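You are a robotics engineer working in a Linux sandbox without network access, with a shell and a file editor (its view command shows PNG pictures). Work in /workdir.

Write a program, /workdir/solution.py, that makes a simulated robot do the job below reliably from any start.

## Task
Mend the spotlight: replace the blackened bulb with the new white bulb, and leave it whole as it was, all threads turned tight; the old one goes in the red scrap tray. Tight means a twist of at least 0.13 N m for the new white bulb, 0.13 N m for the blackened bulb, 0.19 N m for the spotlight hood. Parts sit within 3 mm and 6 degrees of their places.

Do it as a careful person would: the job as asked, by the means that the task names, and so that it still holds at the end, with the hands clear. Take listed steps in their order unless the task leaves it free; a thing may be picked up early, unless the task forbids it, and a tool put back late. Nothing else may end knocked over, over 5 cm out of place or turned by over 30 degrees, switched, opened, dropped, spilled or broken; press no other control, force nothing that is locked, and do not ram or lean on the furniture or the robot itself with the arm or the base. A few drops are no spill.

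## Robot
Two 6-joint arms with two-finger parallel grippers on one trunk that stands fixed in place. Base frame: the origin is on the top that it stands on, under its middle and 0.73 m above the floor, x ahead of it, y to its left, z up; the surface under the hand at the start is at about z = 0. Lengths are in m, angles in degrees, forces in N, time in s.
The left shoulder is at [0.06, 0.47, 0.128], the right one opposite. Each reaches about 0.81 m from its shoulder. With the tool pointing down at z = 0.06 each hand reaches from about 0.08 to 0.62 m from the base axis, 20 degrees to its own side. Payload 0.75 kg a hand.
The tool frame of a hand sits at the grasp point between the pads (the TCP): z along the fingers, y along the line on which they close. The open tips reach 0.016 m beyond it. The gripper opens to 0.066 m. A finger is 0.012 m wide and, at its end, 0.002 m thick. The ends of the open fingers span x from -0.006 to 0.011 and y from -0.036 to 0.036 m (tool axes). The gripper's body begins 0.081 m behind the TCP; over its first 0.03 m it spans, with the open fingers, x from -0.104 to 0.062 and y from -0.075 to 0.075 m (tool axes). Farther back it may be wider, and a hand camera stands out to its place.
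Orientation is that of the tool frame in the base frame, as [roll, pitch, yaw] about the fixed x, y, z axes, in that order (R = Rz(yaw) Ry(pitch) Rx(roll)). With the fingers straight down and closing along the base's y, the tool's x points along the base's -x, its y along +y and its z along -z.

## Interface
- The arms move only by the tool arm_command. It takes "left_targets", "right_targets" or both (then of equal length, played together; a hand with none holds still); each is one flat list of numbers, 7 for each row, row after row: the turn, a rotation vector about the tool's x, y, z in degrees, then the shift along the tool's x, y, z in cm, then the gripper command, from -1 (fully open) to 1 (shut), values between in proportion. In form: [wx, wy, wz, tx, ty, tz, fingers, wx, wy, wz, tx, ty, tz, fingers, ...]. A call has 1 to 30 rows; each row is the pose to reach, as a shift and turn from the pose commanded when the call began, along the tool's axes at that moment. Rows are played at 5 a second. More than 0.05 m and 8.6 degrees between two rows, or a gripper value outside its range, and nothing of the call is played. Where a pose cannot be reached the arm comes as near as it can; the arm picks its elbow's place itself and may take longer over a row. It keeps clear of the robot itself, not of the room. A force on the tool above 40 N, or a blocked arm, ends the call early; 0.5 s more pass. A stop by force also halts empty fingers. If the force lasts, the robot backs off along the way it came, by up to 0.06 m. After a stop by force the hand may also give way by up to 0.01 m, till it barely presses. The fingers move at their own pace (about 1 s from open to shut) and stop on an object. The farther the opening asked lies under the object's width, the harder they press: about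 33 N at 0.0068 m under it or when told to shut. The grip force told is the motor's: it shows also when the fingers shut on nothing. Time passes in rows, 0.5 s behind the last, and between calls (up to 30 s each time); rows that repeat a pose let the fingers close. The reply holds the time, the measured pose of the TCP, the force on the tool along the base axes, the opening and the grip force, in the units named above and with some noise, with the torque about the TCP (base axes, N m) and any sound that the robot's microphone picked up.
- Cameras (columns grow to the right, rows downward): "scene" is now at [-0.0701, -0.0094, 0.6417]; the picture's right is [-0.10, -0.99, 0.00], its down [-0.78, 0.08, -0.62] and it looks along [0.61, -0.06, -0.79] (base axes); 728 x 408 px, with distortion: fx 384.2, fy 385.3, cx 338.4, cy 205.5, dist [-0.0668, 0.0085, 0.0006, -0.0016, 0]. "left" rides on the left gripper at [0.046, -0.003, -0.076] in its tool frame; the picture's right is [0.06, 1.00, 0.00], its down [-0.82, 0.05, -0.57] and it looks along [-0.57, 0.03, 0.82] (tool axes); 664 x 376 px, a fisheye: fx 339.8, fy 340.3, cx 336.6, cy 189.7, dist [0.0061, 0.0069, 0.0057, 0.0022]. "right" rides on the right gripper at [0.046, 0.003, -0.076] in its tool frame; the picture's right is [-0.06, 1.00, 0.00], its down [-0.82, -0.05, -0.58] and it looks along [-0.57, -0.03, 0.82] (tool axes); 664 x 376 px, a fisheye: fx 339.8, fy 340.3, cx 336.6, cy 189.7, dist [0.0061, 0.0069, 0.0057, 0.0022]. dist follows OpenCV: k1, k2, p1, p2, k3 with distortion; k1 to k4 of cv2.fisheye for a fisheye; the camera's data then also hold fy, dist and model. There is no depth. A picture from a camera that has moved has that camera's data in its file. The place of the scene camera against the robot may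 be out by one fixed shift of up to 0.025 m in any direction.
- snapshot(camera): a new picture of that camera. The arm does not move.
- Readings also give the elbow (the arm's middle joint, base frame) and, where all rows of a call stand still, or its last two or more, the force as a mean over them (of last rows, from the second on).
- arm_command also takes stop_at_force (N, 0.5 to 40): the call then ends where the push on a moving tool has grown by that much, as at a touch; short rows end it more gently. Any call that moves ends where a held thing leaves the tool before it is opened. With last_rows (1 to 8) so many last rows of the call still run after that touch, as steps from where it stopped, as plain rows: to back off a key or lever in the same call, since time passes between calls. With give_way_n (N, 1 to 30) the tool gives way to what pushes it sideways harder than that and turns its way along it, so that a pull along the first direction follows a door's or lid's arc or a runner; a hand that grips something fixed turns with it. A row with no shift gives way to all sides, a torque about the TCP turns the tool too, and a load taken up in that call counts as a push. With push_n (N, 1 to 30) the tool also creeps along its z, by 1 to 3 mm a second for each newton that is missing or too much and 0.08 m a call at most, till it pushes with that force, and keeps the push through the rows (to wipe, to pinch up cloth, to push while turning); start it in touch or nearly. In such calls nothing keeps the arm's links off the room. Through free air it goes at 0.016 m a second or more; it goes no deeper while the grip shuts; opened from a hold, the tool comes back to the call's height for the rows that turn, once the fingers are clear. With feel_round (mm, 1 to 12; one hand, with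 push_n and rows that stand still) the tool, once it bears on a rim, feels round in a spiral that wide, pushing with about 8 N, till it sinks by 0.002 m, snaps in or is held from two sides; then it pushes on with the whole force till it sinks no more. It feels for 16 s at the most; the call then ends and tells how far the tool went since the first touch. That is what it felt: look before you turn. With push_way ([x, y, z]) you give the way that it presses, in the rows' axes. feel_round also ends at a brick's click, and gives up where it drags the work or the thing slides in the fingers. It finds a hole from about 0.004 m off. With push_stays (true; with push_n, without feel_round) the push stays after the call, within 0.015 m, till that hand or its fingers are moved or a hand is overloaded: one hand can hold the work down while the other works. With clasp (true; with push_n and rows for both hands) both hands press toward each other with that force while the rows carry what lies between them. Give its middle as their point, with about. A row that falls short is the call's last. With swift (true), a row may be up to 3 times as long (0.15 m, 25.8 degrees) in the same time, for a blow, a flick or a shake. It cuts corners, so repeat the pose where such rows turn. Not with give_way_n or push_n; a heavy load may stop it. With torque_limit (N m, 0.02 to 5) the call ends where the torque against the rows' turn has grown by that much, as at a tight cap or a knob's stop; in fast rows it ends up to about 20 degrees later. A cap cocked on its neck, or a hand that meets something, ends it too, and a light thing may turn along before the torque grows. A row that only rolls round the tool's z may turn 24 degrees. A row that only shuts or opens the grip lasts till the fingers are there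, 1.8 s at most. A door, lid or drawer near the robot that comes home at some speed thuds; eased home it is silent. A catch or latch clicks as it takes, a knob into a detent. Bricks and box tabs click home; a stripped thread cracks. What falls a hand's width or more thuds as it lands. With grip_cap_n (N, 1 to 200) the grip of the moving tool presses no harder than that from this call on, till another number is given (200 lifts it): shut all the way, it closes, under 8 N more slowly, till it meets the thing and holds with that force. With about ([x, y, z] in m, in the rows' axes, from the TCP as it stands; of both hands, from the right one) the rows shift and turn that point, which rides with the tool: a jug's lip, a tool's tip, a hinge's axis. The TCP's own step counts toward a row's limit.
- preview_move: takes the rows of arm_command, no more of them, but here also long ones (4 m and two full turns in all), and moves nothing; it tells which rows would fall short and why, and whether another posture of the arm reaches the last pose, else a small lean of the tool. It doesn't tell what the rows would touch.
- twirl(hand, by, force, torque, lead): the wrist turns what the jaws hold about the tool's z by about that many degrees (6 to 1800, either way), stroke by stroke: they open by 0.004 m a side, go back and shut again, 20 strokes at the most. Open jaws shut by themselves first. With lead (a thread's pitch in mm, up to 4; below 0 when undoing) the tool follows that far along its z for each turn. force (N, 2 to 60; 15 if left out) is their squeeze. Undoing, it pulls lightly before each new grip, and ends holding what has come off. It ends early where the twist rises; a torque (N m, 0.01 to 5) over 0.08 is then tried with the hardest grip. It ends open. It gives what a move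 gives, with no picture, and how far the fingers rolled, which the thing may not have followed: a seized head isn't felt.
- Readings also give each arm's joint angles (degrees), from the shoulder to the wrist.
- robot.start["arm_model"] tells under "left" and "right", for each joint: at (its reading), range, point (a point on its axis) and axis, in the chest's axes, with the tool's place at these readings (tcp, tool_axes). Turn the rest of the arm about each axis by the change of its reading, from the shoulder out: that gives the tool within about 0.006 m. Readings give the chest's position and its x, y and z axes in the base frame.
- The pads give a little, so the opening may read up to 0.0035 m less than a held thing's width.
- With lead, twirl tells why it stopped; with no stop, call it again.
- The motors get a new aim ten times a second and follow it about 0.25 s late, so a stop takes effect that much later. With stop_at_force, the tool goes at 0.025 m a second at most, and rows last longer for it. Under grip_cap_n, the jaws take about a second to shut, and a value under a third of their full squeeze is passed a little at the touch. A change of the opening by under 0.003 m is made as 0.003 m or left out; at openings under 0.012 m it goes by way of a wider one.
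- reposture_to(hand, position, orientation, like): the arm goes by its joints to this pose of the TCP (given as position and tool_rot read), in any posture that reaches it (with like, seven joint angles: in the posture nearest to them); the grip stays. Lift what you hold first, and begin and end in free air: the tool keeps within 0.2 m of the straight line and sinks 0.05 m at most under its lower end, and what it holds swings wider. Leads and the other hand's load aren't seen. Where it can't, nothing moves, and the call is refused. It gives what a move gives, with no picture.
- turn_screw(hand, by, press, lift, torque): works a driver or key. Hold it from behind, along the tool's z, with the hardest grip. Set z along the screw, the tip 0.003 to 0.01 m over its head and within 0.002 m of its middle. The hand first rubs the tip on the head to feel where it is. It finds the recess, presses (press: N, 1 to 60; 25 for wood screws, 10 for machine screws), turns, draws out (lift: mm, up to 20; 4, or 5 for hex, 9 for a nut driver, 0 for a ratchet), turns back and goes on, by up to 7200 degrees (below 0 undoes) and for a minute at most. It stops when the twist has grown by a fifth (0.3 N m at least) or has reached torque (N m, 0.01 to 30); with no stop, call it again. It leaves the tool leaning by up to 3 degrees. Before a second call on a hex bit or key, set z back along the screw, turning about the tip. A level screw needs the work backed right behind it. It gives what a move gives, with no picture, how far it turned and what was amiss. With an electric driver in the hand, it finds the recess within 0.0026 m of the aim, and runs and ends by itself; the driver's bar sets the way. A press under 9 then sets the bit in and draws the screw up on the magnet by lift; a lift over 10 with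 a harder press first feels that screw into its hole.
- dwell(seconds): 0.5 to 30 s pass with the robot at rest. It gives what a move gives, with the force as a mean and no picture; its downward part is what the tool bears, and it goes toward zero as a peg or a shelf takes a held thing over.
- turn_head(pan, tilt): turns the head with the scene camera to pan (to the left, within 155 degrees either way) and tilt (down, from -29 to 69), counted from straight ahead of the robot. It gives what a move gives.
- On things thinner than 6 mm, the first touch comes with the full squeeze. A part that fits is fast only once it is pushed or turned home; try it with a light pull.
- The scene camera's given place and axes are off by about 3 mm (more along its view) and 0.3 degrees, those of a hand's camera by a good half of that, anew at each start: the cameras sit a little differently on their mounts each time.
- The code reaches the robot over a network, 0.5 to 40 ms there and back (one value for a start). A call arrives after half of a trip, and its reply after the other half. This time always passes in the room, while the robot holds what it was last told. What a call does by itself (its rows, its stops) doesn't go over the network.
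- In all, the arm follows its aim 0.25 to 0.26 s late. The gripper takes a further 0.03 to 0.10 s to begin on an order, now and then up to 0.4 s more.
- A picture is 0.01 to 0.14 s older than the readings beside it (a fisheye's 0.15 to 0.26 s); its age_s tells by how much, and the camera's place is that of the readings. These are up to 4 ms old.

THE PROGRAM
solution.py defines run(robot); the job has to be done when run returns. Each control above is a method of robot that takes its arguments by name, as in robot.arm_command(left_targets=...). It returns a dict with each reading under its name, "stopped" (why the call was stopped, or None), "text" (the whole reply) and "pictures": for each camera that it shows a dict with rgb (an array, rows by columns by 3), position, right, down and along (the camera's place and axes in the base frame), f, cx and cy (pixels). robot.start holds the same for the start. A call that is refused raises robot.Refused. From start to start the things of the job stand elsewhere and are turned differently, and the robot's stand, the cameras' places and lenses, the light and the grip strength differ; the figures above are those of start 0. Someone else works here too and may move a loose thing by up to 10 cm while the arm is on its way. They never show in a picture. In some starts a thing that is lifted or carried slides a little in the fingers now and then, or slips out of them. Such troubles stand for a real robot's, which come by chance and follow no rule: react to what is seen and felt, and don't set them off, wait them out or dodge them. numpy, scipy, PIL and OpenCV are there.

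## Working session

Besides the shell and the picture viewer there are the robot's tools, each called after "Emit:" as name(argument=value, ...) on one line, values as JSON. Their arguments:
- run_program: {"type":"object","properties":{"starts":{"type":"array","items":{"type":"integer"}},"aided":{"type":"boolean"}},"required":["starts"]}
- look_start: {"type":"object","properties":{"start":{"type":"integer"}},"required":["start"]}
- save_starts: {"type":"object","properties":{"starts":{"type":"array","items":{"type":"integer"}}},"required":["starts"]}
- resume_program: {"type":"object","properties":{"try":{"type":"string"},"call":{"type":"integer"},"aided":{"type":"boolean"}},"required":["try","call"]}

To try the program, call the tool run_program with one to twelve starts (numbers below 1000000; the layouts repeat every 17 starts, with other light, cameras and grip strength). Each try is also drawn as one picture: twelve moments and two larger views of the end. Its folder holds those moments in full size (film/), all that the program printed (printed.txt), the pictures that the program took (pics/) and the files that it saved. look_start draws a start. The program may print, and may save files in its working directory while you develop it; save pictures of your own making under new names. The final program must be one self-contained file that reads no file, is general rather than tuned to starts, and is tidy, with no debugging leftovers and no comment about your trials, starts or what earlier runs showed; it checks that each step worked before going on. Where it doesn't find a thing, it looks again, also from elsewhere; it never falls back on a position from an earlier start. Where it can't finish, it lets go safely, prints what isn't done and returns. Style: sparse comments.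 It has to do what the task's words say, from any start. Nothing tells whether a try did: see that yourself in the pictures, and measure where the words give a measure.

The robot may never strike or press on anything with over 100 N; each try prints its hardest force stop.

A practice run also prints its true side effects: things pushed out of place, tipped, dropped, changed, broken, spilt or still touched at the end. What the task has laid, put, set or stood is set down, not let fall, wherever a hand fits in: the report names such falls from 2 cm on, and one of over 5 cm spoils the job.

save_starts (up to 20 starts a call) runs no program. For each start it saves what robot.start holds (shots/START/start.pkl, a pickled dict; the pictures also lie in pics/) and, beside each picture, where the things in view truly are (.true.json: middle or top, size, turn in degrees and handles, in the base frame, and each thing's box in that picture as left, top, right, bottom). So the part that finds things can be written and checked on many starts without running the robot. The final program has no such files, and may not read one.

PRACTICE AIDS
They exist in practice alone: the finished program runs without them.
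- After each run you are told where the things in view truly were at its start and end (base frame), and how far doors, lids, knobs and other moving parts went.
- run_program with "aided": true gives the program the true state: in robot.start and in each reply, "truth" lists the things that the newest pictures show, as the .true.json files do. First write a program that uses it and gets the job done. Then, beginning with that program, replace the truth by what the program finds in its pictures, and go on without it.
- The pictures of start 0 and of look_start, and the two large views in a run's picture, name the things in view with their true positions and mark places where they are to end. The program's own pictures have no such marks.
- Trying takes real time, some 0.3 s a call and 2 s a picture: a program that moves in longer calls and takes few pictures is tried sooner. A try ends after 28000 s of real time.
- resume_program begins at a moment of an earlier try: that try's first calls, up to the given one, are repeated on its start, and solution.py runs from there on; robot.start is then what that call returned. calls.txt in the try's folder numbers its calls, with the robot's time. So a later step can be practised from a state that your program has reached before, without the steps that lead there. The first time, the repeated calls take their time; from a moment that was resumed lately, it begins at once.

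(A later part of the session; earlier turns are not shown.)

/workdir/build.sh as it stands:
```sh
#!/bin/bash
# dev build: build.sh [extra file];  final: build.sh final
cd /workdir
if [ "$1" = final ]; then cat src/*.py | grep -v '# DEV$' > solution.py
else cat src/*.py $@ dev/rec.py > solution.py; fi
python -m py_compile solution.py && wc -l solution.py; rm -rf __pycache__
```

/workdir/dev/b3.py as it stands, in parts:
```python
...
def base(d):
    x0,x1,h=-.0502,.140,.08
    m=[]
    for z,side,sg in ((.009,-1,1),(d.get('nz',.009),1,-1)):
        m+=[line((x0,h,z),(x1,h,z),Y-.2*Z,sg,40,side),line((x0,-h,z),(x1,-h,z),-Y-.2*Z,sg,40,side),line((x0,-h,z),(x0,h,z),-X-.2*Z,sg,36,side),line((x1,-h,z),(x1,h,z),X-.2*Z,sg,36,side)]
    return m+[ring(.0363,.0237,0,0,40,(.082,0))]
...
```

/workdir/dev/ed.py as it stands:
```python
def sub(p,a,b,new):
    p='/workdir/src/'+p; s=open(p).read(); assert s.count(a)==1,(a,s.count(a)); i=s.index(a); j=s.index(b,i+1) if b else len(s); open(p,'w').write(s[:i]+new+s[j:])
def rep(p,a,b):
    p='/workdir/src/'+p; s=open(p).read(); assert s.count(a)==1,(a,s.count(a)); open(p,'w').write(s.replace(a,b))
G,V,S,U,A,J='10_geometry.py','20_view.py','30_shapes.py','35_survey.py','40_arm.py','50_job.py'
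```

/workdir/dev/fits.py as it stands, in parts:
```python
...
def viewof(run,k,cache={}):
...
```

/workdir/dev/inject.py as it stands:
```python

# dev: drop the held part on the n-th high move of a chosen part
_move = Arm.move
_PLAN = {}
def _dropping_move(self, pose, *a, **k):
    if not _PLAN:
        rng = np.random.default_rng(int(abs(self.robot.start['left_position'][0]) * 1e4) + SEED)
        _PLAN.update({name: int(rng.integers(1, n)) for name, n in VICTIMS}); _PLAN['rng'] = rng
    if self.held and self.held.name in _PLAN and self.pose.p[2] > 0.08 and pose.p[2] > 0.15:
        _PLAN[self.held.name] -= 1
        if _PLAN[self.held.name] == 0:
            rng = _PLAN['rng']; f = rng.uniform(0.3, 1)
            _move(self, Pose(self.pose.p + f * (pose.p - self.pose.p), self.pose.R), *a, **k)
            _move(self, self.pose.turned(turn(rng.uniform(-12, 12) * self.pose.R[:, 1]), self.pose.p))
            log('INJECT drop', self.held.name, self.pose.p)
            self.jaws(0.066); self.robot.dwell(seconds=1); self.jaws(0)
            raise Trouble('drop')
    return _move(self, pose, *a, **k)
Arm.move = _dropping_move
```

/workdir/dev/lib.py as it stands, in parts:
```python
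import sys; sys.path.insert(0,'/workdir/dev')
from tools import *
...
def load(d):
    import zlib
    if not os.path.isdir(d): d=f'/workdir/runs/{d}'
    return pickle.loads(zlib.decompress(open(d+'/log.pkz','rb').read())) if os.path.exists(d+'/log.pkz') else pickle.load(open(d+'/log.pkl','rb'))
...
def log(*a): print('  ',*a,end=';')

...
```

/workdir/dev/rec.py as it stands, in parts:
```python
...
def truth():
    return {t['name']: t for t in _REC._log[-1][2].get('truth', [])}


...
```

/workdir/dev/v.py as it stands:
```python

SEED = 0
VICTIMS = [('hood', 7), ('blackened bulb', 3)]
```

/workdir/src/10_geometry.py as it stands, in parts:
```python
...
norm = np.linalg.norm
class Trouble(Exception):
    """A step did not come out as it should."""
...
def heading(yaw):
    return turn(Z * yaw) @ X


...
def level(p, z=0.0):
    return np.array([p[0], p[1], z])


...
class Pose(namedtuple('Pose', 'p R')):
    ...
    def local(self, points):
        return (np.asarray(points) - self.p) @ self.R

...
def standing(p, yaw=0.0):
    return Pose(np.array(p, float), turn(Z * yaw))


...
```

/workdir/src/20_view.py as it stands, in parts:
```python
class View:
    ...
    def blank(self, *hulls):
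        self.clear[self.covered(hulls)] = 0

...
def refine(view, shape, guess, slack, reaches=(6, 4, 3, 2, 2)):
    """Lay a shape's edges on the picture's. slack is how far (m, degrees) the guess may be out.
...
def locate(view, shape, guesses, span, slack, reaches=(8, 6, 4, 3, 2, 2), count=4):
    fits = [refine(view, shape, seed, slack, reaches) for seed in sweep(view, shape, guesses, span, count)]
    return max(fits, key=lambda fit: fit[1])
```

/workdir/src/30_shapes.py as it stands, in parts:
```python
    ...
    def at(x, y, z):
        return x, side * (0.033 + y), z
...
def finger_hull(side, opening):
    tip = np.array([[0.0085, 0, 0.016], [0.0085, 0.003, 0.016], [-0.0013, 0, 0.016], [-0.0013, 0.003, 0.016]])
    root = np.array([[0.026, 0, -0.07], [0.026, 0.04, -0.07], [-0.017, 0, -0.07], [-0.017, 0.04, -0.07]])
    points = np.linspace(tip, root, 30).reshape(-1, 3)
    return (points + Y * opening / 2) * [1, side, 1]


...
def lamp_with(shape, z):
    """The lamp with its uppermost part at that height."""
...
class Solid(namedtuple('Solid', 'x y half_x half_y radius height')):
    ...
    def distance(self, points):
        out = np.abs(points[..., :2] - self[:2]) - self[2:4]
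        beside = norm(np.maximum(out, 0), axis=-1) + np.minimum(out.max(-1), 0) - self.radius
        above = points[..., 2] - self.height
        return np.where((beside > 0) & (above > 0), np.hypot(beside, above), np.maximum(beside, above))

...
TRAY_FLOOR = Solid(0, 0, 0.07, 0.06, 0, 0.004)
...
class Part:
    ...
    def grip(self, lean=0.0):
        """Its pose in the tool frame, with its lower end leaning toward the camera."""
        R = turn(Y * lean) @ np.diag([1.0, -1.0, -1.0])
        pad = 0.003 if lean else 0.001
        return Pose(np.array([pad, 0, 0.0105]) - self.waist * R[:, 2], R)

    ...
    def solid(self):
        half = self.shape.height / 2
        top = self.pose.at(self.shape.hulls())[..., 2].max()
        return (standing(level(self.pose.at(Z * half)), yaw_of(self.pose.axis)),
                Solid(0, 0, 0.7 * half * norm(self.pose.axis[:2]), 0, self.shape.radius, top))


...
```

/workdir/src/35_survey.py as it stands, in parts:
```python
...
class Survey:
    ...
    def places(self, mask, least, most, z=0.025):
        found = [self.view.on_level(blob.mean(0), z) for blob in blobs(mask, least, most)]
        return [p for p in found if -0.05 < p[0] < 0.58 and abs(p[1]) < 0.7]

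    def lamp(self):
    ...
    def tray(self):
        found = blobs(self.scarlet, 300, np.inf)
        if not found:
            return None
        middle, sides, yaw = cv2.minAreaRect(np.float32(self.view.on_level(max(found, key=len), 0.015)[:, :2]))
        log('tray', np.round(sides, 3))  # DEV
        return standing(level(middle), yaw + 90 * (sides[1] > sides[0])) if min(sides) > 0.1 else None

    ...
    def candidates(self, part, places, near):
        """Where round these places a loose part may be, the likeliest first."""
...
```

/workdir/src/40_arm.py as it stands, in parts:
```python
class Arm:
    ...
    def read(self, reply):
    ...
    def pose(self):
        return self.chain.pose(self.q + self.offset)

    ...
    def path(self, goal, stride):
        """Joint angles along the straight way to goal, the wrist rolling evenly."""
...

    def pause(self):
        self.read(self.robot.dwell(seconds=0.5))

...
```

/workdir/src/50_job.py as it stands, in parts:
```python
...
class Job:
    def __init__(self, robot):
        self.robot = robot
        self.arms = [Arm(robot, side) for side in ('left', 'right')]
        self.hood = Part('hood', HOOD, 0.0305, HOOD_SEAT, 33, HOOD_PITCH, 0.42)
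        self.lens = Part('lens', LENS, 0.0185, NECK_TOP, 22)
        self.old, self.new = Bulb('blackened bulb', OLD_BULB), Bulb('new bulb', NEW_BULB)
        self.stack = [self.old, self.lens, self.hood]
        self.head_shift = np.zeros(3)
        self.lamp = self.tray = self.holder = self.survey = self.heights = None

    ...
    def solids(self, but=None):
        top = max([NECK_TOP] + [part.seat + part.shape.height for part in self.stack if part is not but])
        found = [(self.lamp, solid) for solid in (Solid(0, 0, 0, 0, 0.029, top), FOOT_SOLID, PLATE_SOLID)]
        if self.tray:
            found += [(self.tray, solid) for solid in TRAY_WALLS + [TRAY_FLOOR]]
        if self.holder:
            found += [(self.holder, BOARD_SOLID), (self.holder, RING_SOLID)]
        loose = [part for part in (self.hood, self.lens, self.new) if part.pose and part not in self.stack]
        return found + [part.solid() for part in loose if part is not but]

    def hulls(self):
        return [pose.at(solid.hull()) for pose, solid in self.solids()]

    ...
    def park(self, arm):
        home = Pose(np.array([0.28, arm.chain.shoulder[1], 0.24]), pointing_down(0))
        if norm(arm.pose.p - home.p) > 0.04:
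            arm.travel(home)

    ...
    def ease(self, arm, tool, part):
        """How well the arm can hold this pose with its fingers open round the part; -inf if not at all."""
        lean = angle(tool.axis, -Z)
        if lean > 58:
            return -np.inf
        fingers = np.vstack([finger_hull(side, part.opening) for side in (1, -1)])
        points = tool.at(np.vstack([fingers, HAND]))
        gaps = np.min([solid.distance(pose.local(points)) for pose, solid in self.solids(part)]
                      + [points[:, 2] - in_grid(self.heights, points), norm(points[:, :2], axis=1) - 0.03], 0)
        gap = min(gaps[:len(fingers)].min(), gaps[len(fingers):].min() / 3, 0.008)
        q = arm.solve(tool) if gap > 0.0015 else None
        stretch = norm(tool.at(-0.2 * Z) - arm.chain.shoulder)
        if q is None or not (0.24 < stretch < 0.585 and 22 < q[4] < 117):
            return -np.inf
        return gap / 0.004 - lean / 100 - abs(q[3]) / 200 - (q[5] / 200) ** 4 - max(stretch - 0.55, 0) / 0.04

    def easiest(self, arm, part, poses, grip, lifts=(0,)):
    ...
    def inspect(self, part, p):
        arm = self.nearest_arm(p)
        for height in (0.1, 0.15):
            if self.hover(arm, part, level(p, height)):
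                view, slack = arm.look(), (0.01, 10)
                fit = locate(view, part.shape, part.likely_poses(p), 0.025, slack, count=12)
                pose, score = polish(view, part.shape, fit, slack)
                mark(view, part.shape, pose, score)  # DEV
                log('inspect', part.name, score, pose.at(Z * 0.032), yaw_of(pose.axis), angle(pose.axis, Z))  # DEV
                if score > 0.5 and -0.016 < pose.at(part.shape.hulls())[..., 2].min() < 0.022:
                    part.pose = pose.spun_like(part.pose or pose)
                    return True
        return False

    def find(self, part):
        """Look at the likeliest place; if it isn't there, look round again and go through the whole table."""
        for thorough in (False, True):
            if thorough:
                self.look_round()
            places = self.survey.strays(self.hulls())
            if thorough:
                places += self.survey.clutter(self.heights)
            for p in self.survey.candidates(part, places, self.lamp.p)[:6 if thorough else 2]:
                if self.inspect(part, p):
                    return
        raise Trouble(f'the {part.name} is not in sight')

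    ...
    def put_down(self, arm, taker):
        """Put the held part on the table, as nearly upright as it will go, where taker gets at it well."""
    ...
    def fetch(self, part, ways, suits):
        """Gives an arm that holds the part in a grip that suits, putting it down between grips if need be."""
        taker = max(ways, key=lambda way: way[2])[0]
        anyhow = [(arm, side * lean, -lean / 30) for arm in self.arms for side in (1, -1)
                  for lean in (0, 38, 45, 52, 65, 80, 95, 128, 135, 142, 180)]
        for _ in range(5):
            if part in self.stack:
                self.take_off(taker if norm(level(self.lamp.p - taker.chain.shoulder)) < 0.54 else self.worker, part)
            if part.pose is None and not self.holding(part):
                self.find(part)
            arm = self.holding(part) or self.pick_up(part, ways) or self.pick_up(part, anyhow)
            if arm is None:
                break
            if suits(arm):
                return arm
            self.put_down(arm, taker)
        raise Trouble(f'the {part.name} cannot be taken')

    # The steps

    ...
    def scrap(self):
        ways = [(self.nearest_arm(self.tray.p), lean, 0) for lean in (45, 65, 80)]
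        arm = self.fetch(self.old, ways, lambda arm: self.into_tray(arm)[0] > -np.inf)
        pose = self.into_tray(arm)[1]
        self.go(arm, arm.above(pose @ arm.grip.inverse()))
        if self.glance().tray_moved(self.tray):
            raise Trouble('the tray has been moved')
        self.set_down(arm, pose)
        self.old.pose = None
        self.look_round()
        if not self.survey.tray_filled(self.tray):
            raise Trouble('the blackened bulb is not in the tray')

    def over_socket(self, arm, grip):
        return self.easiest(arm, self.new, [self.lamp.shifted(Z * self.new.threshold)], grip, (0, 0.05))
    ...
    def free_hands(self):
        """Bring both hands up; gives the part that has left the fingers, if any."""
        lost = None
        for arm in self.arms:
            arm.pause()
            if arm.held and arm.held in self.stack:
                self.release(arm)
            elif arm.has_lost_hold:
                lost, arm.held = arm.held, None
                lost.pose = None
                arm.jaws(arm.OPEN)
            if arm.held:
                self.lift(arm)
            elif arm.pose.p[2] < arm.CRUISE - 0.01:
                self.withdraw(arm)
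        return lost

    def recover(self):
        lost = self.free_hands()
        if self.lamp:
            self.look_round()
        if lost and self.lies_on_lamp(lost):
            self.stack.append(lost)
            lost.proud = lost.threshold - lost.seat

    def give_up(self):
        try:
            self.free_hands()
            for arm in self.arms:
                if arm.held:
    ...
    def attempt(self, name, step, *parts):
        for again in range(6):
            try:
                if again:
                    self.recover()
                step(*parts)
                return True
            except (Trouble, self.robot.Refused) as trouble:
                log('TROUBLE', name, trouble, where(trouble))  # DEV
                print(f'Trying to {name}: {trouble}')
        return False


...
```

View /workdir/pics/a.png

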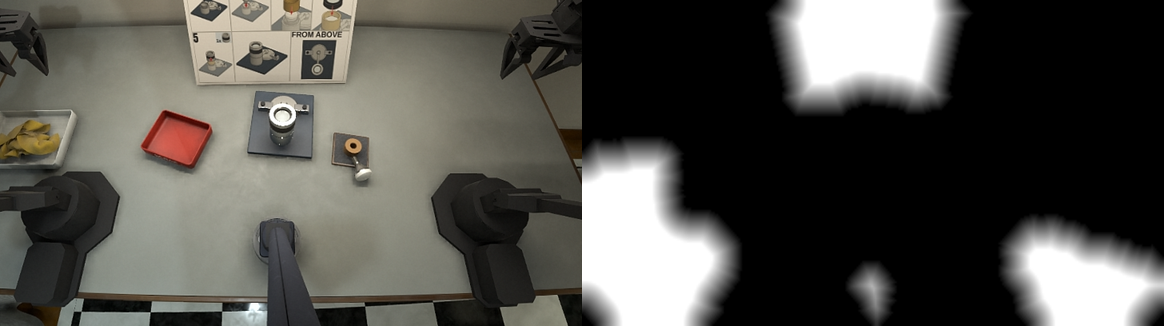

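```bash
cd /workdir; cat > /tmp/e3.py <<'EOF'
import sys; sys.path.insert(0,'/workdir/dev')
from ed import *
rep(J,"""        return gap / 0.004 - lean / 100 - abs(q[3]) / 200 - (q[5] / 200) ** 4 - max(stretch - 0.55, 0) / 0.04
""","""        strain = abs(q[3]) / 200 + (q[4] / 70 - 1) ** 4 + (q[5] / 200) ** 4 + max(stretch - 0.55, 0) / 0.04
        return gap / 0.004 - lean / 100 - strain
""")
rep(J,"""        self.stack = [self.old, self.lens, self.hood]
""","""        self.stack = [self.old, self.lens, self.hood]
        self.parts = self.stack + [self.new]
""")
rep(J,"""        loose = [part for part in (self.hood, self.lens, self.new) if part.pose and part not in self.stack]
        return found + [part.solid() for part in loose if part is not but]
""","""        return found + [part.solid() for part in self.loose(but)]

    def loose(self, but):
        return [part for part in self.parts if part.pose and part not in self.stack and part is not but]

    def taken(self, p, but):
        \"\"\"Whether the lamp or another part is known to be at this place.\"\"\"
        others = [self.lamp.p] + [part.pose.at(Z * part.waist) for part in self.loose(but)]
        in_tray = TRAY_FLOOR.distance(self.tray.local(level(p))) < 0
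        return min(norm(level(p - other)) for other in others) < 0.033 or (in_tray and self.old not in self.parts)
""")
rep(J,"""                if score > 0.5 and -0.016 < pose.at(part.shape.hulls())[..., 2].min() < 0.022:
""","""                bottom = pose.at(part.shape.hulls())[..., 2].min()
                if score > 0.5 and -0.016 < bottom < 0.022 and not self.taken(pose.at(Z * part.waist), part):
""")
rep(J,"""            for p in self.survey.candidates(part, places, self.lamp.p)[:6 if thorough else 2]:
                if self.inspect(part, p):
                    return
""","""            places = [p for p in self.survey.candidates(part, places, self.lamp.p) if not self.taken(p, part)]
            if any(self.inspect(part, p) for p in places[:6 if thorough else 2]):
                return
""")
rep(J,"""            self.put_down(arm, taker)
        raise Trouble(f'the {part.name} cannot be taken')
""","""            self.put_down(arm, taker)
        part.pose = None
        raise Trouble(f'the {part.name} cannot be taken')
""")
rep(J,"""            raise Trouble('the blackened bulb is not in the tray')
""","""            raise Trouble('the blackened bulb is not in the tray')
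        self.parts.remove(self.old)
""")
rep(J,"""    def recover(self):
        lost = self.free_hands()
""","""    def recover(self, afresh):
        \"\"\"Take stock; afresh, also put down what is held, to take it in a new grip.\"\"\"
        lost = self.free_hands()
""")
rep(J,"""            lost.proud = lost.threshold - lost.seat

""","""            lost.proud = lost.threshold - lost.seat
        for arm in self.arms:
            if afresh and arm.held:
                self.put_down(arm, arm)

""")
rep(J,"""                    self.recover()
""","""                    self.recover(again % 2 == 0)
""")
rep(J,"""        try:
            self.free_hands()
            for arm in self.arms:
                if arm.held:
                    self.put_down(arm, arm)
                self.park(arm)
""","""        try:
            self.recover(True)
            for arm in self.arms:
                self.park(arm)
""")
rep(J,"""            arm.pause()
            if arm.held and arm.held in self.stack:""","""            arm.pause(1.5)
            if arm.held in self.stack:""")
rep(A,"""    def pause(self):
        self.read(self.robot.dwell(seconds=0.5))""","""    def pause(self, seconds=0.5):
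        self.read(self.robot.dwell(seconds=seconds))""")
EOF
python /tmp/e3.py; ./build.sh dev/v.py dev/inject.py
```

```text
1567 solution.py
```

Emit:
run_program(starts=[0,4,11,13,14,15], aided=true)

```text
start 0: the program ran to its end; ended at 894 s after 598 calls; force stops 0; side effects: none; picture: runs/028_start0/film.png
truly, at the start (base frame, m): swivel spotlight middle [0.333, -0.043, 0.034], turned -86.0 degrees; frosted lens middle [0.288, -0.046, 0.099], turned -86.0 degrees; new white bulb middle [0.183, -0.178, 0.019], turned -165.0 degrees; spotlight hood middle [0.288, -0.046, 0.086], turned -86.0 degrees; dud tray top [0.21, 0.185, 0.004], turned -92.0 degrees; bulb board middle [0.242, -0.212, 0.015], turned -88.0 degrees; red scrap tray middle [0.21, 0.185, 0.015], turned -92.0 degrees; leaflet middle [0.56, 0.01, 0.133], turned -91.0 degrees
truly, at the end (base frame, m): swivel spotlight middle [0.332, -0.044, 0.034], turned -85.0 degrees; frosted lens middle [0.287, -0.047, 0.099], turned -84.0 degrees; spotlight hood middle [0.287, -0.048, 0.09], turned -80.0 degrees; blackened bulb middle [0.213, 0.199, 0.019], turned -15.0 degrees; dud tray top [0.21, 0.185, 0.004], turned -92.0 degrees; yellow napkin middle [0.287, 0.592, 0.023], its own corners [[0.274, 0.602, 0.007], [0.323, 0.527, 0.005], [0.292, 0.556, 0.046], [0.3, 0.644, 0.005]], 15% lying open; white linen tub middle [0.3, 0.595, 0.015], turned -90.0 degrees; bulb board middle [0.242, -0.212, 0.015], turned -88.0 degrees; red scrap tray middle [0.21, 0.185, 0.015], turned -92.0 degrees
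Trying to put the blackened bulb in the tray: the right arm does not reach [0.242 0.077 0.169]
Trying to screw the hood on: the right arm was stopped: stopped in row 8 (right hand): the held thing left the tool; the commanded pose is now the measured one
Trying to screw the hood on: drop
Trying to screw the hood on: the hood cannot be taken
Trying to screw the hood on: the hood cannot be taken
Trying to screw the hood on: the hood cannot be taken
Trying to screw the hood on: the hood cannot be taken
Not done: screw the hood on, clear the hands

start 4: the program ran to its end; ended at 698 s after 542 calls; force stops 0; side effects: none; picture: runs/028_start4/film.png
truly, at the start (base frame, m): swivel spotlight middle [0.16, 0.169, 0.034], turned -112.0 degrees; frosted lens middle [0.118, 0.186, 0.099], turned -112.0 degrees; new white bulb middle [0.289, -0.043, 0.023], turned 82.0 degrees; spotlight hood middle [0.118, 0.186, 0.086], turned -112.0 degrees; dud tray top [0.272, 0.414, 0.004], turned -72.0 degrees; red scrap tray middle [0.272, 0.414, 0.015], turned -72.0 degrees
truly, at the end (base frame, m): swivel spotlight middle [0.158, 0.172, 0.034], turned -114.0 degrees; frosted lens middle [0.117, 0.19, 0.099], turned -88.0 degrees; spotlight hood middle [0.117, 0.19, 0.086], turned -9.0 degrees; blackened bulb middle [0.263, 0.401, 0.019], turned -103.0 degrees; dud tray top [0.272, 0.414, 0.004], turned -72.0 degrees; red scrap tray middle [0.272, 0.414, 0.015], turned -72.0 degrees; yellow napkin middle [0.287, 0.792, 0.023], its own corners [[0.274, 0.802, 0.007], [0.323, 0.727, 0.005], [0.292, 0.756, 0.046], [0.3, 0.844, 0.005]], 15% lying open; white linen tub middle [0.3, 0.795, 0.015], turned -90.0 degrees
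Trying to take off the hood: drop
Trying to put the blackened bulb in the tray: drop

start 11: the program ran to its end; ended at 726 s after 568 calls; force stops 0; side effects: none; picture: runs/028_start11/film.png
truly, at the start (base frame, m): swivel spotlight middle [0.201, 0.021, 0.034], turned -69.0 degrees; frosted lens middle [0.159, 0.005, 0.099], turned -69.0 degrees; new white bulb middle [0.278, -0.204, 0.023], turned -124.0 degrees; spotlight hood middle [0.159, 0.005, 0.086], turned -69.0 degrees; dud tray top [0.286, 0.254, 0.004], turned -81.0 degrees; red scrap tray middle [0.286, 0.254, 0.015], turned -81.0 degrees; leaflet middle [0.547, -0.1, 0.133], turned -106.0 degrees; bulb board middle [0.243, -0.189, 0.015], turned -56.0 degrees
truly, at the end (base frame, m): swivel spotlight middle [0.2, 0.021, 0.034], turned -70.0 degrees; frosted lens middle [0.158, 0.006, 0.099], turned -70.0 degrees; spotlight hood middle [0.158, 0.006, 0.086], turned -130.0 degrees; blackened bulb middle [0.282, 0.258, 0.019], turned 21.0 degrees; dud tray top [0.286, 0.254, 0.004], turned -81.0 degrees; yellow napkin middle [0.287, 0.642, 0.023], its own corners [[0.274, 0.652, 0.007], [0.323, 0.577, 0.005], [0.292, 0.606, 0.046], [0.3, 0.694, 0.005]], 15% lying open; white linen tub middle [0.3, 0.645, 0.015], turned -90.0 degrees; red scrap tray middle [0.286, 0.254, 0.015], turned -81.0 degrees; bulb board middle [0.243, -0.189, 0.015], turned -56.0 degrees
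Trying to take off the hood: drop
Trying to put the blackened bulb in the tray: drop

start 13: the program ran to its end; ended at 804 s after 566 calls; force stops 0; side effects: none; picture: runs/028_start13/film.png
truly, at the start (base frame, m): swivel spotlight middle [0.349, 0.013, 0.034], turned -91.0 degrees; frosted lens middle [0.304, 0.013, 0.099], turned -91.0 degrees; new white bulb middle [0.195, -0.236, 0.015], turned -120.0 degrees; spotlight hood middle [0.304, 0.013, 0.086], turned -91.0 degrees; dud tray top [0.296, 0.212, 0.004], turned -63.0 degrees; bulb board middle [0.225, -0.156, 0.015], turned -112.0 degrees; red scrap tray middle [0.296, 0.212, 0.015], turned -63.0 degrees; leaflet middle [0.581, 0.007, 0.133], turned -94.0 degrees
truly, at the end (base frame, m): swivel spotlight middle [0.348, 0.013, 0.034], turned -91.0 degrees; reflector collar middle [0.302, 0.014, 0.082], turned -92.0 degrees; frosted lens middle [0.302, 0.014, 0.099], turned -92.0 degrees; spotlight hood middle [0.14, 0.123, 0.029], turned 165.0 degrees; blackened bulb middle [0.292, 0.21, 0.019], turned 67.0 degrees; dud tray top [0.296, 0.212, 0.004], turned -63.0 degrees; yellow napkin middle [0.287, 0.642, 0.023], its own corners [[0.274, 0.652, 0.007], [0.323, 0.577, 0.005], [0.292, 0.606, 0.046], [0.3, 0.694, 0.005]], 15% lying open; white linen tub middle [0.3, 0.645, 0.015], turned -90.0 degrees; red scrap tray middle [0.296, 0.212, 0.015], turned -63.0 degrees; bulb board middle [0.225, -0.156, 0.015], turned -112.0 degrees
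Trying to put the blackened bulb in the tray: drop
Trying to screw the hood on: drop
Trying to screw the hood on: the left arm does not reach [0.142 0.066 0.069]
Trying to screw the hood on: the left arm does not reach [0.142 0.066 0.069]
Trying to screw the hood on: the left arm does not reach [0.142 0.066 0.069]
Trying to screw the hood on: the left arm does not reach [0.142 0.066 0.069]
Trying to screw the hood on: the left arm does not reach [0.142 0.066 0.069]
Not done: screw the hood on, clear the hands

start 14: the program ran to its end; ended at 788 s after 613 calls; force stops 0; side effects: none; picture: runs/028_start14/film.png
truly, at the start (base frame, m): swivel spotlight middle [0.315, -0.026, 0.034], turned -69.0 degrees; frosted lens middle [0.273, -0.043, 0.099], turned -69.0 degrees; new white bulb middle [0.262, -0.157, 0.015], turned -65.0 degrees; spotlight hood middle [0.273, -0.043, 0.086], turned -69.0 degrees; dud tray top [0.235, 0.195, 0.004], turned -88.0 degrees; bulb board middle [0.229, -0.25, 0.015], turned -125.0 degrees; red scrap tray middle [0.235, 0.195, 0.015], turned -88.0 degrees; leaflet middle [0.605, -0.061, 0.133], turned -89.0 degrees
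truly, at the end (base frame, m): swivel spotlight middle [0.315, -0.027, 0.034], turned -69.0 degrees; frosted lens middle [0.273, -0.042, 0.099], turned -70.0 degrees; spotlight hood middle [0.273, -0.043, 0.086], turned 104.0 degrees; blackened bulb middle [0.24, 0.211, 0.019], turned -130.0 degrees; dud tray top [0.236, 0.197, 0.004], turned -89.0 degrees; yellow napkin middle [0.287, 0.592, 0.023], its own corners [[0.274, 0.602, 0.007], [0.323, 0.527, 0.005], [0.292, 0.556, 0.046], [0.3, 0.644, 0.005]], 15% lying open; white linen tub middle [0.3, 0.595, 0.015], turned -90.0 degrees; bulb board middle [0.229, -0.25, 0.015], turned -125.0 degrees; red scrap tray middle [0.236, 0.197, 0.015], turned -89.0 degrees
Trying to put the blackened bulb in the tray: drop
Trying to screw the hood on: drop

start 15: the program ran to its end; ended at 795 s after 593 calls; force stops 0; side effects: none; picture: runs/028_start15/film.png
truly, at the start (base frame, m): swivel spotlight middle [0.223, -0.041, 0.034], turned -74.0 degrees; frosted lens middle [0.18, -0.053, 0.099], turned -74.0 degrees; new white bulb middle [0.234, -0.264, 0.019], turned -101.0 degrees; spotlight hood middle [0.18, -0.053, 0.086], turned -74.0 degrees; dud tray top [0.233, 0.189, 0.004], turned -109.0 degrees; bulb board middle [0.282, -0.244, 0.015], turned -86.0 degrees; leaflet middle [0.579, 0.003, 0.133], turned -94.0 degrees; red scrap tray middle [0.233, 0.189, 0.015], turned -109.0 degrees
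truly, at the end (base frame, m): swivel spotlight middle [0.223, -0.041, 0.034], turned -74.0 degrees; reflector collar middle [0.179, -0.054, 0.082], turned -74.0 degrees; frosted lens middle [0.18, -0.054, 0.099], turned -74.0 degrees; spotlight hood middle [0.18, -0.053, 0.086], turned 93.0 degrees; blackened bulb middle [0.216, 0.203, 0.019], turned -13.0 degrees; dud tray top [0.233, 0.19, 0.004], turned -109.0 degrees; yellow napkin middle [0.287, 0.592, 0.023], its own corners [[0.274, 0.602, 0.007], [0.323, 0.527, 0.005], [0.292, 0.556, 0.046], [0.3, 0.644, 0.005]], 15% lying open; white linen tub middle [0.3, 0.595, 0.015], turned -90.0 degrees; bulb board middle [0.282, -0.244, 0.015], turned -86.0 degrees; red scrap tray middle [0.233, 0.19, 0.015], turned -109.0 degrees
Trying to put the blackened bulb in the tray: the right arm does not reach [0.238 0.094 0.17 ]
Trying to screw the hood on: drop
Trying to screw the hood on: the hood is not where it was
```

```bash
cd /workdir; grep -h TROUBLE runs/028_start{0,13,15}/log.txt | cut -c1-220 | awk '!s[$5 $6 $7 $8 $9 $10 $11 $12 $13 $14 $15 $16]++'; echo; awk '{split($1,a,"c"); if (a[2]>=380) print}' runs/028_start0/log.txt | grep -E "INJECT|on lamp|inspect|pick|spot|held|TROUBLE" | cut -c1-150 | awk '!/spot .*-inf/' | head -40
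```

```text
c188 p22 t258 TROUBLE put the blackened bulb in the tray the right arm does not reach [0.242 0.077 0.169] scrap:1292 go:951 travel:805 _dropping_move:1473 move:739
c377 p44 t517 TROUBLE screw the hood on the right arm was stopped: stopped in row 8 (right hand): the held thing left the tool; the commanded pose is now the measured one mount:1368 slip_over:1375 fetch:1247 pick_up:1216
c416 p50 t569 TROUBLE screw the hood on drop mount:1368 slip_over:1378 go:951 travel:807 _dropping_move:1477
c442 p55 t622 TROUBLE screw the hood on the hood cannot be taken mount:1368 slip_over:1375 fetch:1254
c201 p22 t281 TROUBLE put the blackened bulb in the tray drop scrap:1292 go:951 travel:805 _dropping_move:1477
c468 p58 t634 TROUBLE screw the hood on drop mount:1368 slip_over:1375 fetch:1247 pick_up:1216 lift:1143 rise:794 _dropping_move:1477
c523 p65 t718 TROUBLE screw the hood on the left arm does not reach [0.142 0.066 0.069] mount:1368 slip_over:1375 fetch:1247 pick_up:1215 grasp:1124 go:951 travel:807 _dropping_move:1478 move:739
c389 p46 t530 TROUBLE screw the hood on drop mount:1368 slip_over:1378 go:951 travel:805 _dropping_move:1477
c416 p51 t573 TROUBLE screw the hood on the hood is not where it was mount:1368 slip_over:1375 fetch:1247 pick_up:1215 grasp:1125 close_in:1104 sight_loose:1064

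c391 p46 t538 on lamp hood 0.4848 0.8484
c396 p47 t544 inspect hood 0.744 [ 0.382 -0.263  0.033] 35.05 0.1835
c396 p47 t544 pick hood right 0 [1.987]
c410 p50 t561 held hood 0.7244 [0.3 0.4 1.6] 0.6406
c413 p50 t565 INJECT drop hood [ 0.282 -0.04   0.164]
c416 p50 t569 TROUBLE screw the hood on drop mount:1368 slip_over:1378 go:951 travel:807 _dropping_move:1477
c428 p52 t590 on lamp hood 0.3275 0.4145
c437 p54 t618 inspect hood 0.3849 [0.373 0.025 0.03 ] 91.79 95.54
c442 p55 t622 inspect hood 0.5123 [0.378 0.021 0.026] 93.9 95.84
c442 p55 t622 pick hood right 0 [-inf]
c442 p55 t622 pick hood left 0 [-inf -inf -inf -inf -inf -inf -inf -inf -inf -inf -inf -inf -inf -inf -inf -inf -inf -inf -inf -inf -inf -inf -inf -in
c442 p55 t622 TROUBLE screw the hood on the hood cannot be taken mount:1368 slip_over:1375 fetch:1254
c456 p58 t657 inspect hood 0.4025 [0.382 0.023 0.01 ] 92.07 94.92
c461 p59 t662 inspect hood 0.4795 [0.379 0.009 0.028] -85.27 81.5
c467 p60 t675 inspect hood 0.4379 [ 0.394 -0.097  0.009] -83.03 94.59
c472 p61 t680 inspect hood 0.5035 [ 0.389 -0.084  0.022] 94.61 83.68
c472 p61 t680 pick hood right 0 [-inf]
c472 p61 t680 pick hood left 0 [-inf -inf -inf -inf -inf -inf -inf -inf -inf -inf -inf -inf -inf -inf -inf -inf -inf -inf -inf -inf -inf -inf -inf -in
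c472 p61 t680 TROUBLE screw the hood on the hood cannot be taken mount:1368 slip_over:1375 fetch:1254
c486 p64 t715 inspect hood 0.4193 [0.383 0.023 0.009] 91.77 95.33
c491 p65 t720 inspect hood 0.4682 [0.378 0.021 0.026] 94.1 102.3
c497 p66 t733 inspect hood 0.3774 [ 0.384 -0.102  0.024] -80.45 98.01
c502 p67 t737 inspect hood 0.3797 [ 0.329 -0.09   0.029] 94.78 82.29
c508 p68 t750 inspect hood 0.3142 [0.315 0.007 0.035] -85.47 78.53
c513 p69 t755 inspect hood 0.3622 [0.319 0.019 0.025] 94.42 95.78
c519 p70 t768 inspect hood 0.3784 [ 0.38  -0.005  0.022] -85.03 90.7
c524 p71 t774 inspect hood 0.2906 [ 0.358 -0.057  0.036] 30.75 0.3871
c529 p72 t778 inspect hood 0.565 [ 0.391 -0.094  0.016] -85 93.72
c529 p72 t778 pick hood right 0 [-inf]
c529 p72 t778 pick hood left 0 [-inf -inf -inf -inf -inf -inf -inf -inf -inf -inf -inf -inf -inf -inf -inf -inf -inf -inf -inf -inf -inf -inf -inf -in
c529 p72 t778 TROUBLE screw the hood on the hood cannot be taken mount:1368 slip_over:1375 fetch:1254
c543 p75 t814 inspect hood 0.3938 [0.382 0.023 0.01 ] 92.06 94.5
c548 p76 t819 inspect hood 0.4588 [0.378 0.026 0.025] 93.1 93.75
c554 p77 t832 inspect hood 0.3544 [ 0.383 -0.095  0.029] -86.21 88.85
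c559 p78 t836 inspect hood 0.484 [ 0.389 -0.084  0.023] 94.6 83.69
c564 p79 t841 inspect hood 0.4072 [ 0.379 -0.001  0.024] 105.9 66.85
c569 p80 t846 inspect hood 0.3459 [ 0.378 -0.019  0.039] -80.41 103.9
c575 p81 t858 inspect hood 0.3253 [0.318 0.008 0.028] -85.45 79.22
c580 p82 t864 inspect hood 0.3389 [0.317 0.02  0.031] 94.36 95.98
c586 p83 t877 inspect hood 0.497 [ 0.389 -0.097  0.025] -83.74 95.07
```

```bash
cd /workdir/dev; python fits.py 028_start0:51 52 55 028_start13:62 63 64 cols=3 scale=.7; cd ..; awk '{split($1,a,"c"); if (a[2]>=465 && a[2]<=530) print}' runs/028_start13/log.txt | grep -E "INJECT|on lamp|inspect|pick|spot|held|TROUBLE|sight|shut" | cut -c1-150 | awk '!/spot .*-inf/' | head -20;  grep -E "^c1[78][0-9] " runs/028_start0/log.txt | grep -E "tray plan|TROUB" | cut -c1-100
```

```text
c465 p58 t630 INJECT drop hood [0.144 0.089 0.134]
c468 p58 t634 TROUBLE screw the hood on drop mount:1368 slip_over:1375 fetch:1247 pick_up:1216 lift:1143 rise:794 _dropping_move:1477
c482 p60 t658 on lamp hood 0.5052 0.8558
c486 p61 t663 inspect hood 0.7163 [0.129 0.22  0.025] -18.51 179.3
c486 p61 t663 pick hood left 0 [-inf]
c486 p61 t663 pick hood left 142 [-inf -inf -inf -inf -inf -inf -inf -inf -4.067 -3.119 -4.02 -inf -inf -inf -inf -inf -inf -inf -3.321 -3.44 -3.488 -
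c491 p62 t671 sight hood 0.7288 [127.8 220.4  50.7] [-0.8  0.3 -6.4] 179.1
c495 p63 t675 sight hood 0.773 [128.  219.8  50.1] [ 0.196 -0.581 -0.621] 179.5
c498 p63 t678 shut hood 0.057 [ 0.4 -0.8  0.5] [ 0.545 -0.075 -0.745]
c500 p63 t682 spot 90 [0.14  0.105 0.   ] 3.288
c505 p64 t691 held hood 0.5343 [ 0.162  0.035 -0.322] 1.056
c520 p65 t709 inspect hood 0.632 [0.135 0.104 0.03 ] -104.5 88.66
c520 p65 t709 pick hood left 0 [-inf]
c520 p65 t709 pick hood left -45 [-inf -inf -1.232 -0.4688 -0.4373 -0.7177 -1.217 -3.131 -3.712 -5.216 -inf -inf -1.382 -0.3897 -0.5077 -0.7651 -1.142
c523 p65 t718 TROUBLE screw the hood on the left arm does not reach [0.142 0.066 0.069] mount:1368 slip_over:1375 fetch:1247 pick_up:1215 grasp:1124 g
c530 p66 t730 pick hood left 0 [-inf]
c530 p66 t730 pick hood left -45 [-inf -inf -1.232 -0.4688 -0.4373 -0.7177 -1.217 -3.131 -3.712 -5.219 -inf -inf -1.382 -0.3897 -0.5077 -0.7651 -1.142
c188 p22 t258 tray plan right [2.208 2.445 2.359 -inf]
c188 p22 t258 tray plan right [2.208 2.445 2.359 -inf]
c188 p22 t258 TROUBLE put the blackened bulb in the tray the right arm does not reach [0.242 0.077 0
```

View /workdir/pics/a.png

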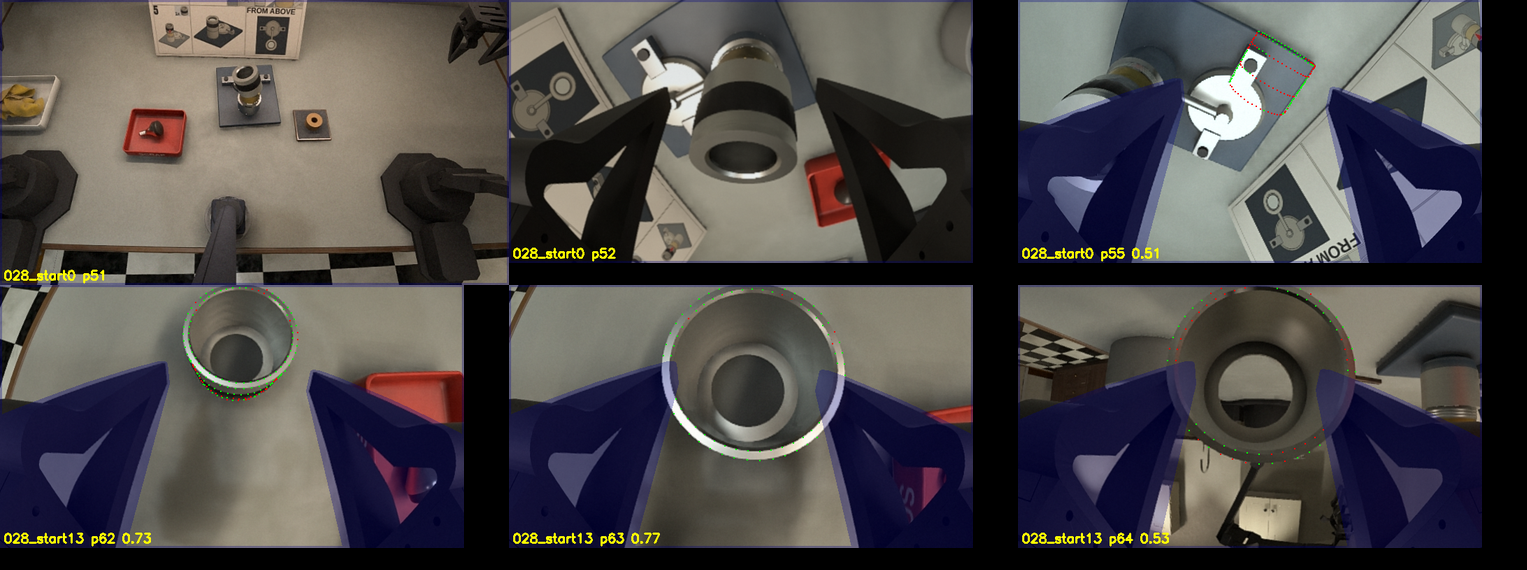

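```bash
cd /workdir; cat > /tmp/t3.py <<'EOF'
import sys; sys.path.insert(0,'/workdir/dev')
from lib import *
N={'HOOD':'spotlight hood','LENS':'reflector collar','NEW_BULB':'new white bulb','OLD_BULB':'blackened bulb'}
R={}
for d in sorted(glob.glob('/workdir/runs/02[3468]_start*')):
    run=os.path.basename(d); L=load(run)
    calls={int(l.split()[0][1:]) for l in open(d+'/log.txt') if ' inspect ' in l and 'TROUBLE' not in l and 'CRASH' not in l}
    T={}
    for i,(n,kw,r) in enumerate(L):
        T.update({t['name']:t for t in r.get('truth',[])})
        if i in calls:
            for tag,k in r.get('notes',[]):
                if tag=='fit':
                    p=Pose(*k['pose']); S=eval(k['shape']); t=T.get(N[k['shape']])
                    ok=t is not None and norm((p.at(Z*S.height/2)-t['middle'])[:2])<.015
                    R.setdefault((k['shape'],ok),[]).append(round(k['score'],2))
for k in sorted(R): print(k,' '.join(map(str,sorted(R[k]))))
EOF
python /tmp/t3.py
```

```text
Traceback (most recent call last):
  File "/tmp/t3.py", line 15, in <module>
    ok=t is not None and norm((p.at(Z*S.height/2)-t['middle'])[:2])<.015
                                                  ~^^^^^^^^^^
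KeyError: 'middle'
```

```bash
cd /workdir; python - <<'EOF'
import sys; sys.path.insert(0,'/workdir/dev')
from lib import *
print(load('028_start0')[0][2]['truth'][:2])
EOF
```

```text
[{'name': 'swivel spotlight', 'centre': [0.333, -0.043, 0.034], 'size': [0.16, 0.19, 0.068], 'yaw': -86.0, 'tilt': 0, 'foot_top_z': [0.0, 0.068]}, {'name': 'frosted lens', 'centre': [0.288, -0.046, 0.099], 'size': [0.049, 0.049, 0.017], 'yaw': -86.0, 'tilt': 0, 'foot_top_z': [0.09, 0.107]}]
```

```bash
cd /workdir; sed -i "s/t\['middle'\]/t['centre']/" /tmp/t3.py; python /tmp/t3.py
```

```text
('HOOD', np.False_) 0.16 0.16 0.17 0.19 0.2 0.23 0.25 0.26 0.26 0.28 0.29 0.31 0.33 0.34 0.35 0.35 0.36 0.38 0.38 0.38 0.38 0.39 0.4 0.41 0.42 0.44 0.46 0.47 0.48 0.48 0.48 0.5 0.5 0.51 0.51 0.54 0.56 0.59 0.76 0.79
('HOOD', np.True_) 0.27 0.28 0.29 0.29 0.3 0.3 0.31 0.33 0.33 0.34 0.36 0.36 0.36 0.37 0.37 0.37 0.37 0.37 0.37 0.38 0.63 0.68 0.7 0.72 0.72 0.74 0.75 0.75 0.76 0.77 0.77 0.78 0.79 0.8 0.8 0.8
('LENS', np.True_) 0.78 0.8 0.81 0.81 0.81 0.82 0.82 0.83 0.83 0.84 0.85
('NEW_BULB', np.False_) 0.42 0.43 0.44 0.49 0.61 0.76
('NEW_BULB', np.True_) 0.57 0.6 0.61 0.64 0.64 0.65 0.66 0.66 0.66 0.68 0.68 0.7 0.7 0.7 0.71 0.72 0.73 0.76 0.77 0.78 0.79 0.8 0.82
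('OLD_BULB', np.False_) 0.25 0.25 0.26 0.26 0.27 0.43 0.72 0.78
('OLD_BULB', np.True_) 0.6 0.69 0.7
```

```bash
cd /workdir; sed -i "s/                    R.setdefault/                    if (not ok and k['score']>.53) or (ok and .5<k['score']<.61): print(f\"{run}:{sum(x[0]=='snapshot' for x in L[:i])}\",end=' ')\n                    R.setdefault/; /^for k in sorted/d" /tmp/t3.py; A=$(python /tmp/t3.py); echo $A; cd dev; python fits.py $A cols=4 scale=.55
```

```text
023_start10:10 023_start6:6 024_start3:6 024_start6:6 026_start11:29 026_start14:39 026_start15:13 026_start9:29 028_start0:72 028_start0:84 028_start13:27 028_start15:13 028_start15:53
```

View /workdir/pics/a.png

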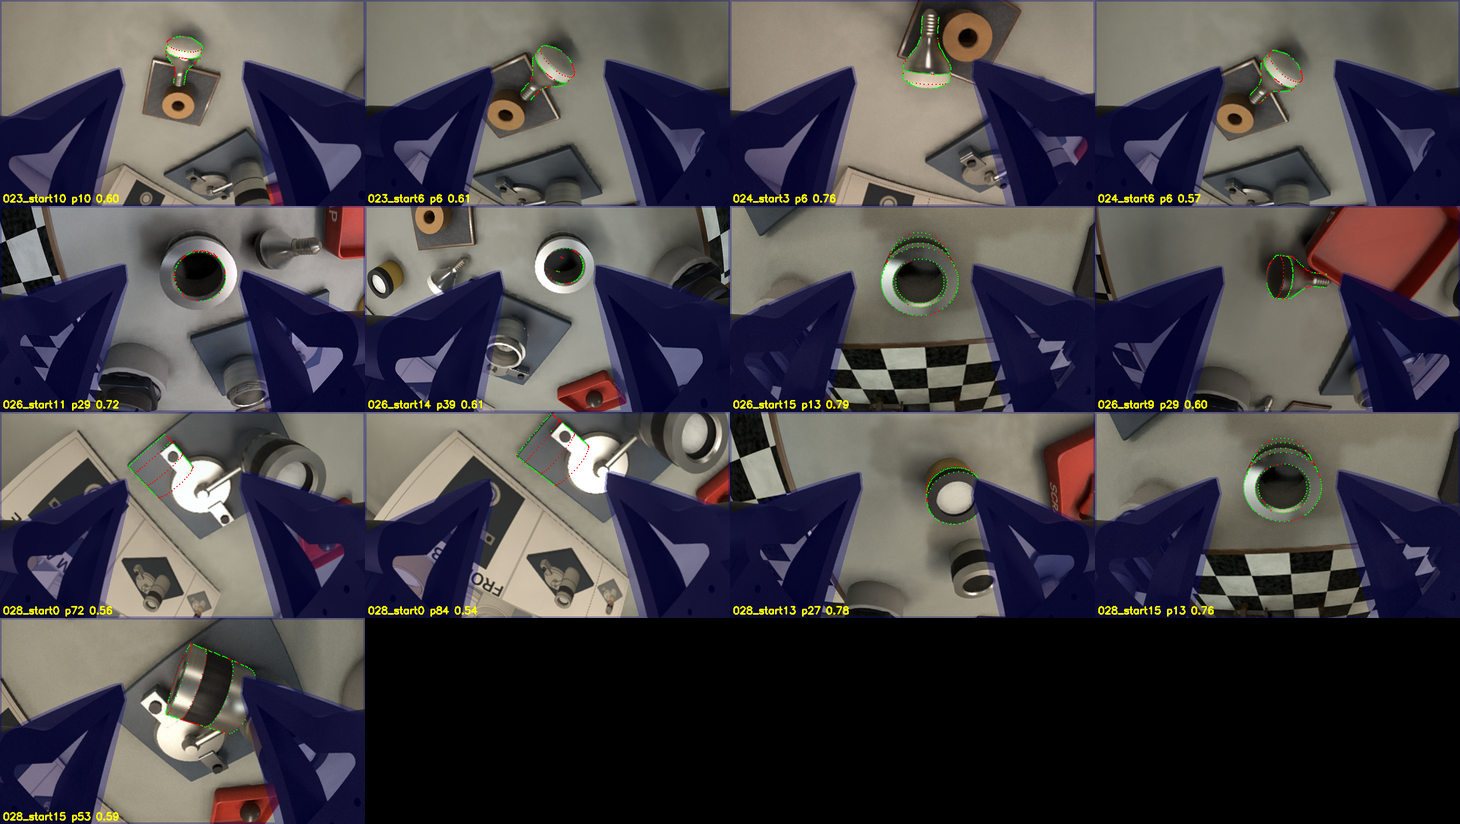

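```bash
cd /workdir; cat > /tmp/t4.py <<'EOF'
import sys; sys.path.insert(0,'/workdir/dev')
from fits import *
P={'hood':(HOOD,HOOD_SEAT+.0045,.107,lamp_with(LENS,NECK_TOP)),'blackened':(OLD_BULB,.0345,.0345,OPEN_LAMP),'lens':(LENS,NECK_TOP,.09,lamp_with(OLD_BULB,BULB_SEAT))}
for d in sorted(glob.glob('/workdir/runs/02[468]_start*')):
    run=os.path.basename(d)
    for l in open(d+'/log.txt'):
        if ' on lamp ' in l:
            w=l.split(); v=viewof(run,int(w[1][1:])); S,a,b,W=P[w[5]]
            for s in (1,-1): v.blank(v.tool.at(finger_hull(s,.066)))
            t=v.truth.get('swivel spotlight'); 
            if not t: continue
            yaw=t['yaw']+90; lamp=standing(level(t['centre'])-.045*heading(yaw),yaw)
            t0=time.time(); base=locate(v,LAMP_BASE,[lamp],.015,(.004,1))
            zs=np.arange(a,b+.002,.0015); sc=[refine(v,lamp_with(S,z),base[0],(.004,1))[1] for z in zs]
            print(run,w[1],w[5],w[-2:],'base %.2f'%base[1],'with %.2f at %.3f'%(max(sc),zs[np.argmax(sc)]),'without %.2f'%refine(v,W,base[0],(.004,1))[1],round(time.time()-t0,1))
EOF
python /tmp/t4.py
```

```text
024_start0 p43 hood ['0.4873', '0.8411'] base 0.88 with 0.52 at 0.068 without 0.84 0.5
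026_start11 p13 hood ['0.7765', '0.5203'] base 0.87 with 0.78 at 0.065 without 0.52 0.4
026_start11 p28 blackened ['0.6992', '0.7897'] base 0.88 with 0.70 at 0.035 without 0.79 0.1
026_start12 p24 blackened ['0.7543', '0.5787'] base 0.91 with 0.76 at 0.035 without 0.58 0.1
026_start12 p52 hood ['0.7335', '0.5958'] base 0.91 with 0.73 at 0.065 without 0.60 0.4
026_start14 p24 blackened ['0.8212', '0.6044'] base 0.94 with 0.82 at 0.035 without 0.61 0.1
026_start14 p30 blackened ['0.8047', '0.6213'] base 0.94 with 0.81 at 0.035 without 0.62 0.1
026_start15 p24 blackened ['0.8261', '0.6024'] base 0.95 with 0.82 at 0.035 without 0.60 0.1
026_start15 p30 blackened ['0.8321', '0.6185'] base 0.96 with 0.83 at 0.035 without 0.62 0.1
026_start15 p36 blackened ['0.8245', '0.6064'] base 0.92 with 0.82 at 0.035 without 0.60 0.1
026_start9 p13 hood ['0.8044', '0.575'] base 0.90 with 0.80 at 0.065 without 0.57 0.4
026_start9 p28 blackened ['0.6683', '0.7759'] base 0.89 with 0.68 at 0.036 without 0.78 0.1
028_start0 p46 hood ['0.4848', '0.8484'] base 0.89 with 0.52 at 0.068 without 0.84 0.5
028_start0 p52 hood ['0.3275', '0.4145'] base 0.80 with 0.39 at 0.102 without 0.41 0.4
028_start11 p13 hood ['0.7836', '0.5254'] base 0.89 with 0.78 at 0.065 without 0.52 0.4
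028_start11 p28 blackened ['0.6808', '0.7677'] base 0.87 with 0.68 at 0.036 without 0.77 0.1
028_start13 p24 blackened ['0.6875', '0.7972'] base 0.90 with 0.69 at 0.036 without 0.79 0.1
028_start14 p24 blackened ['0.8179', '0.6079'] base 0.94 with 0.82 at 0.035 without 0.61 0.1
028_start14 p49 hood ['0.5498', '0.8727'] base 0.93 with 0.58 at 0.068 without 0.86 0.5
028_start15 p48 hood ['0.4696', '0.7935'] base 0.80 with 0.50 at 0.068 without 0.79 0.4
028_start4 p13 hood ['0.5129', '0.8539'] base 0.94 with 0.55 at 0.068 without 0.85 0.4
028_start4 p25 blackened ['0.7871', '0.595'] base 0.94 with 0.79 at 0.035 without 0.59 0.1
```

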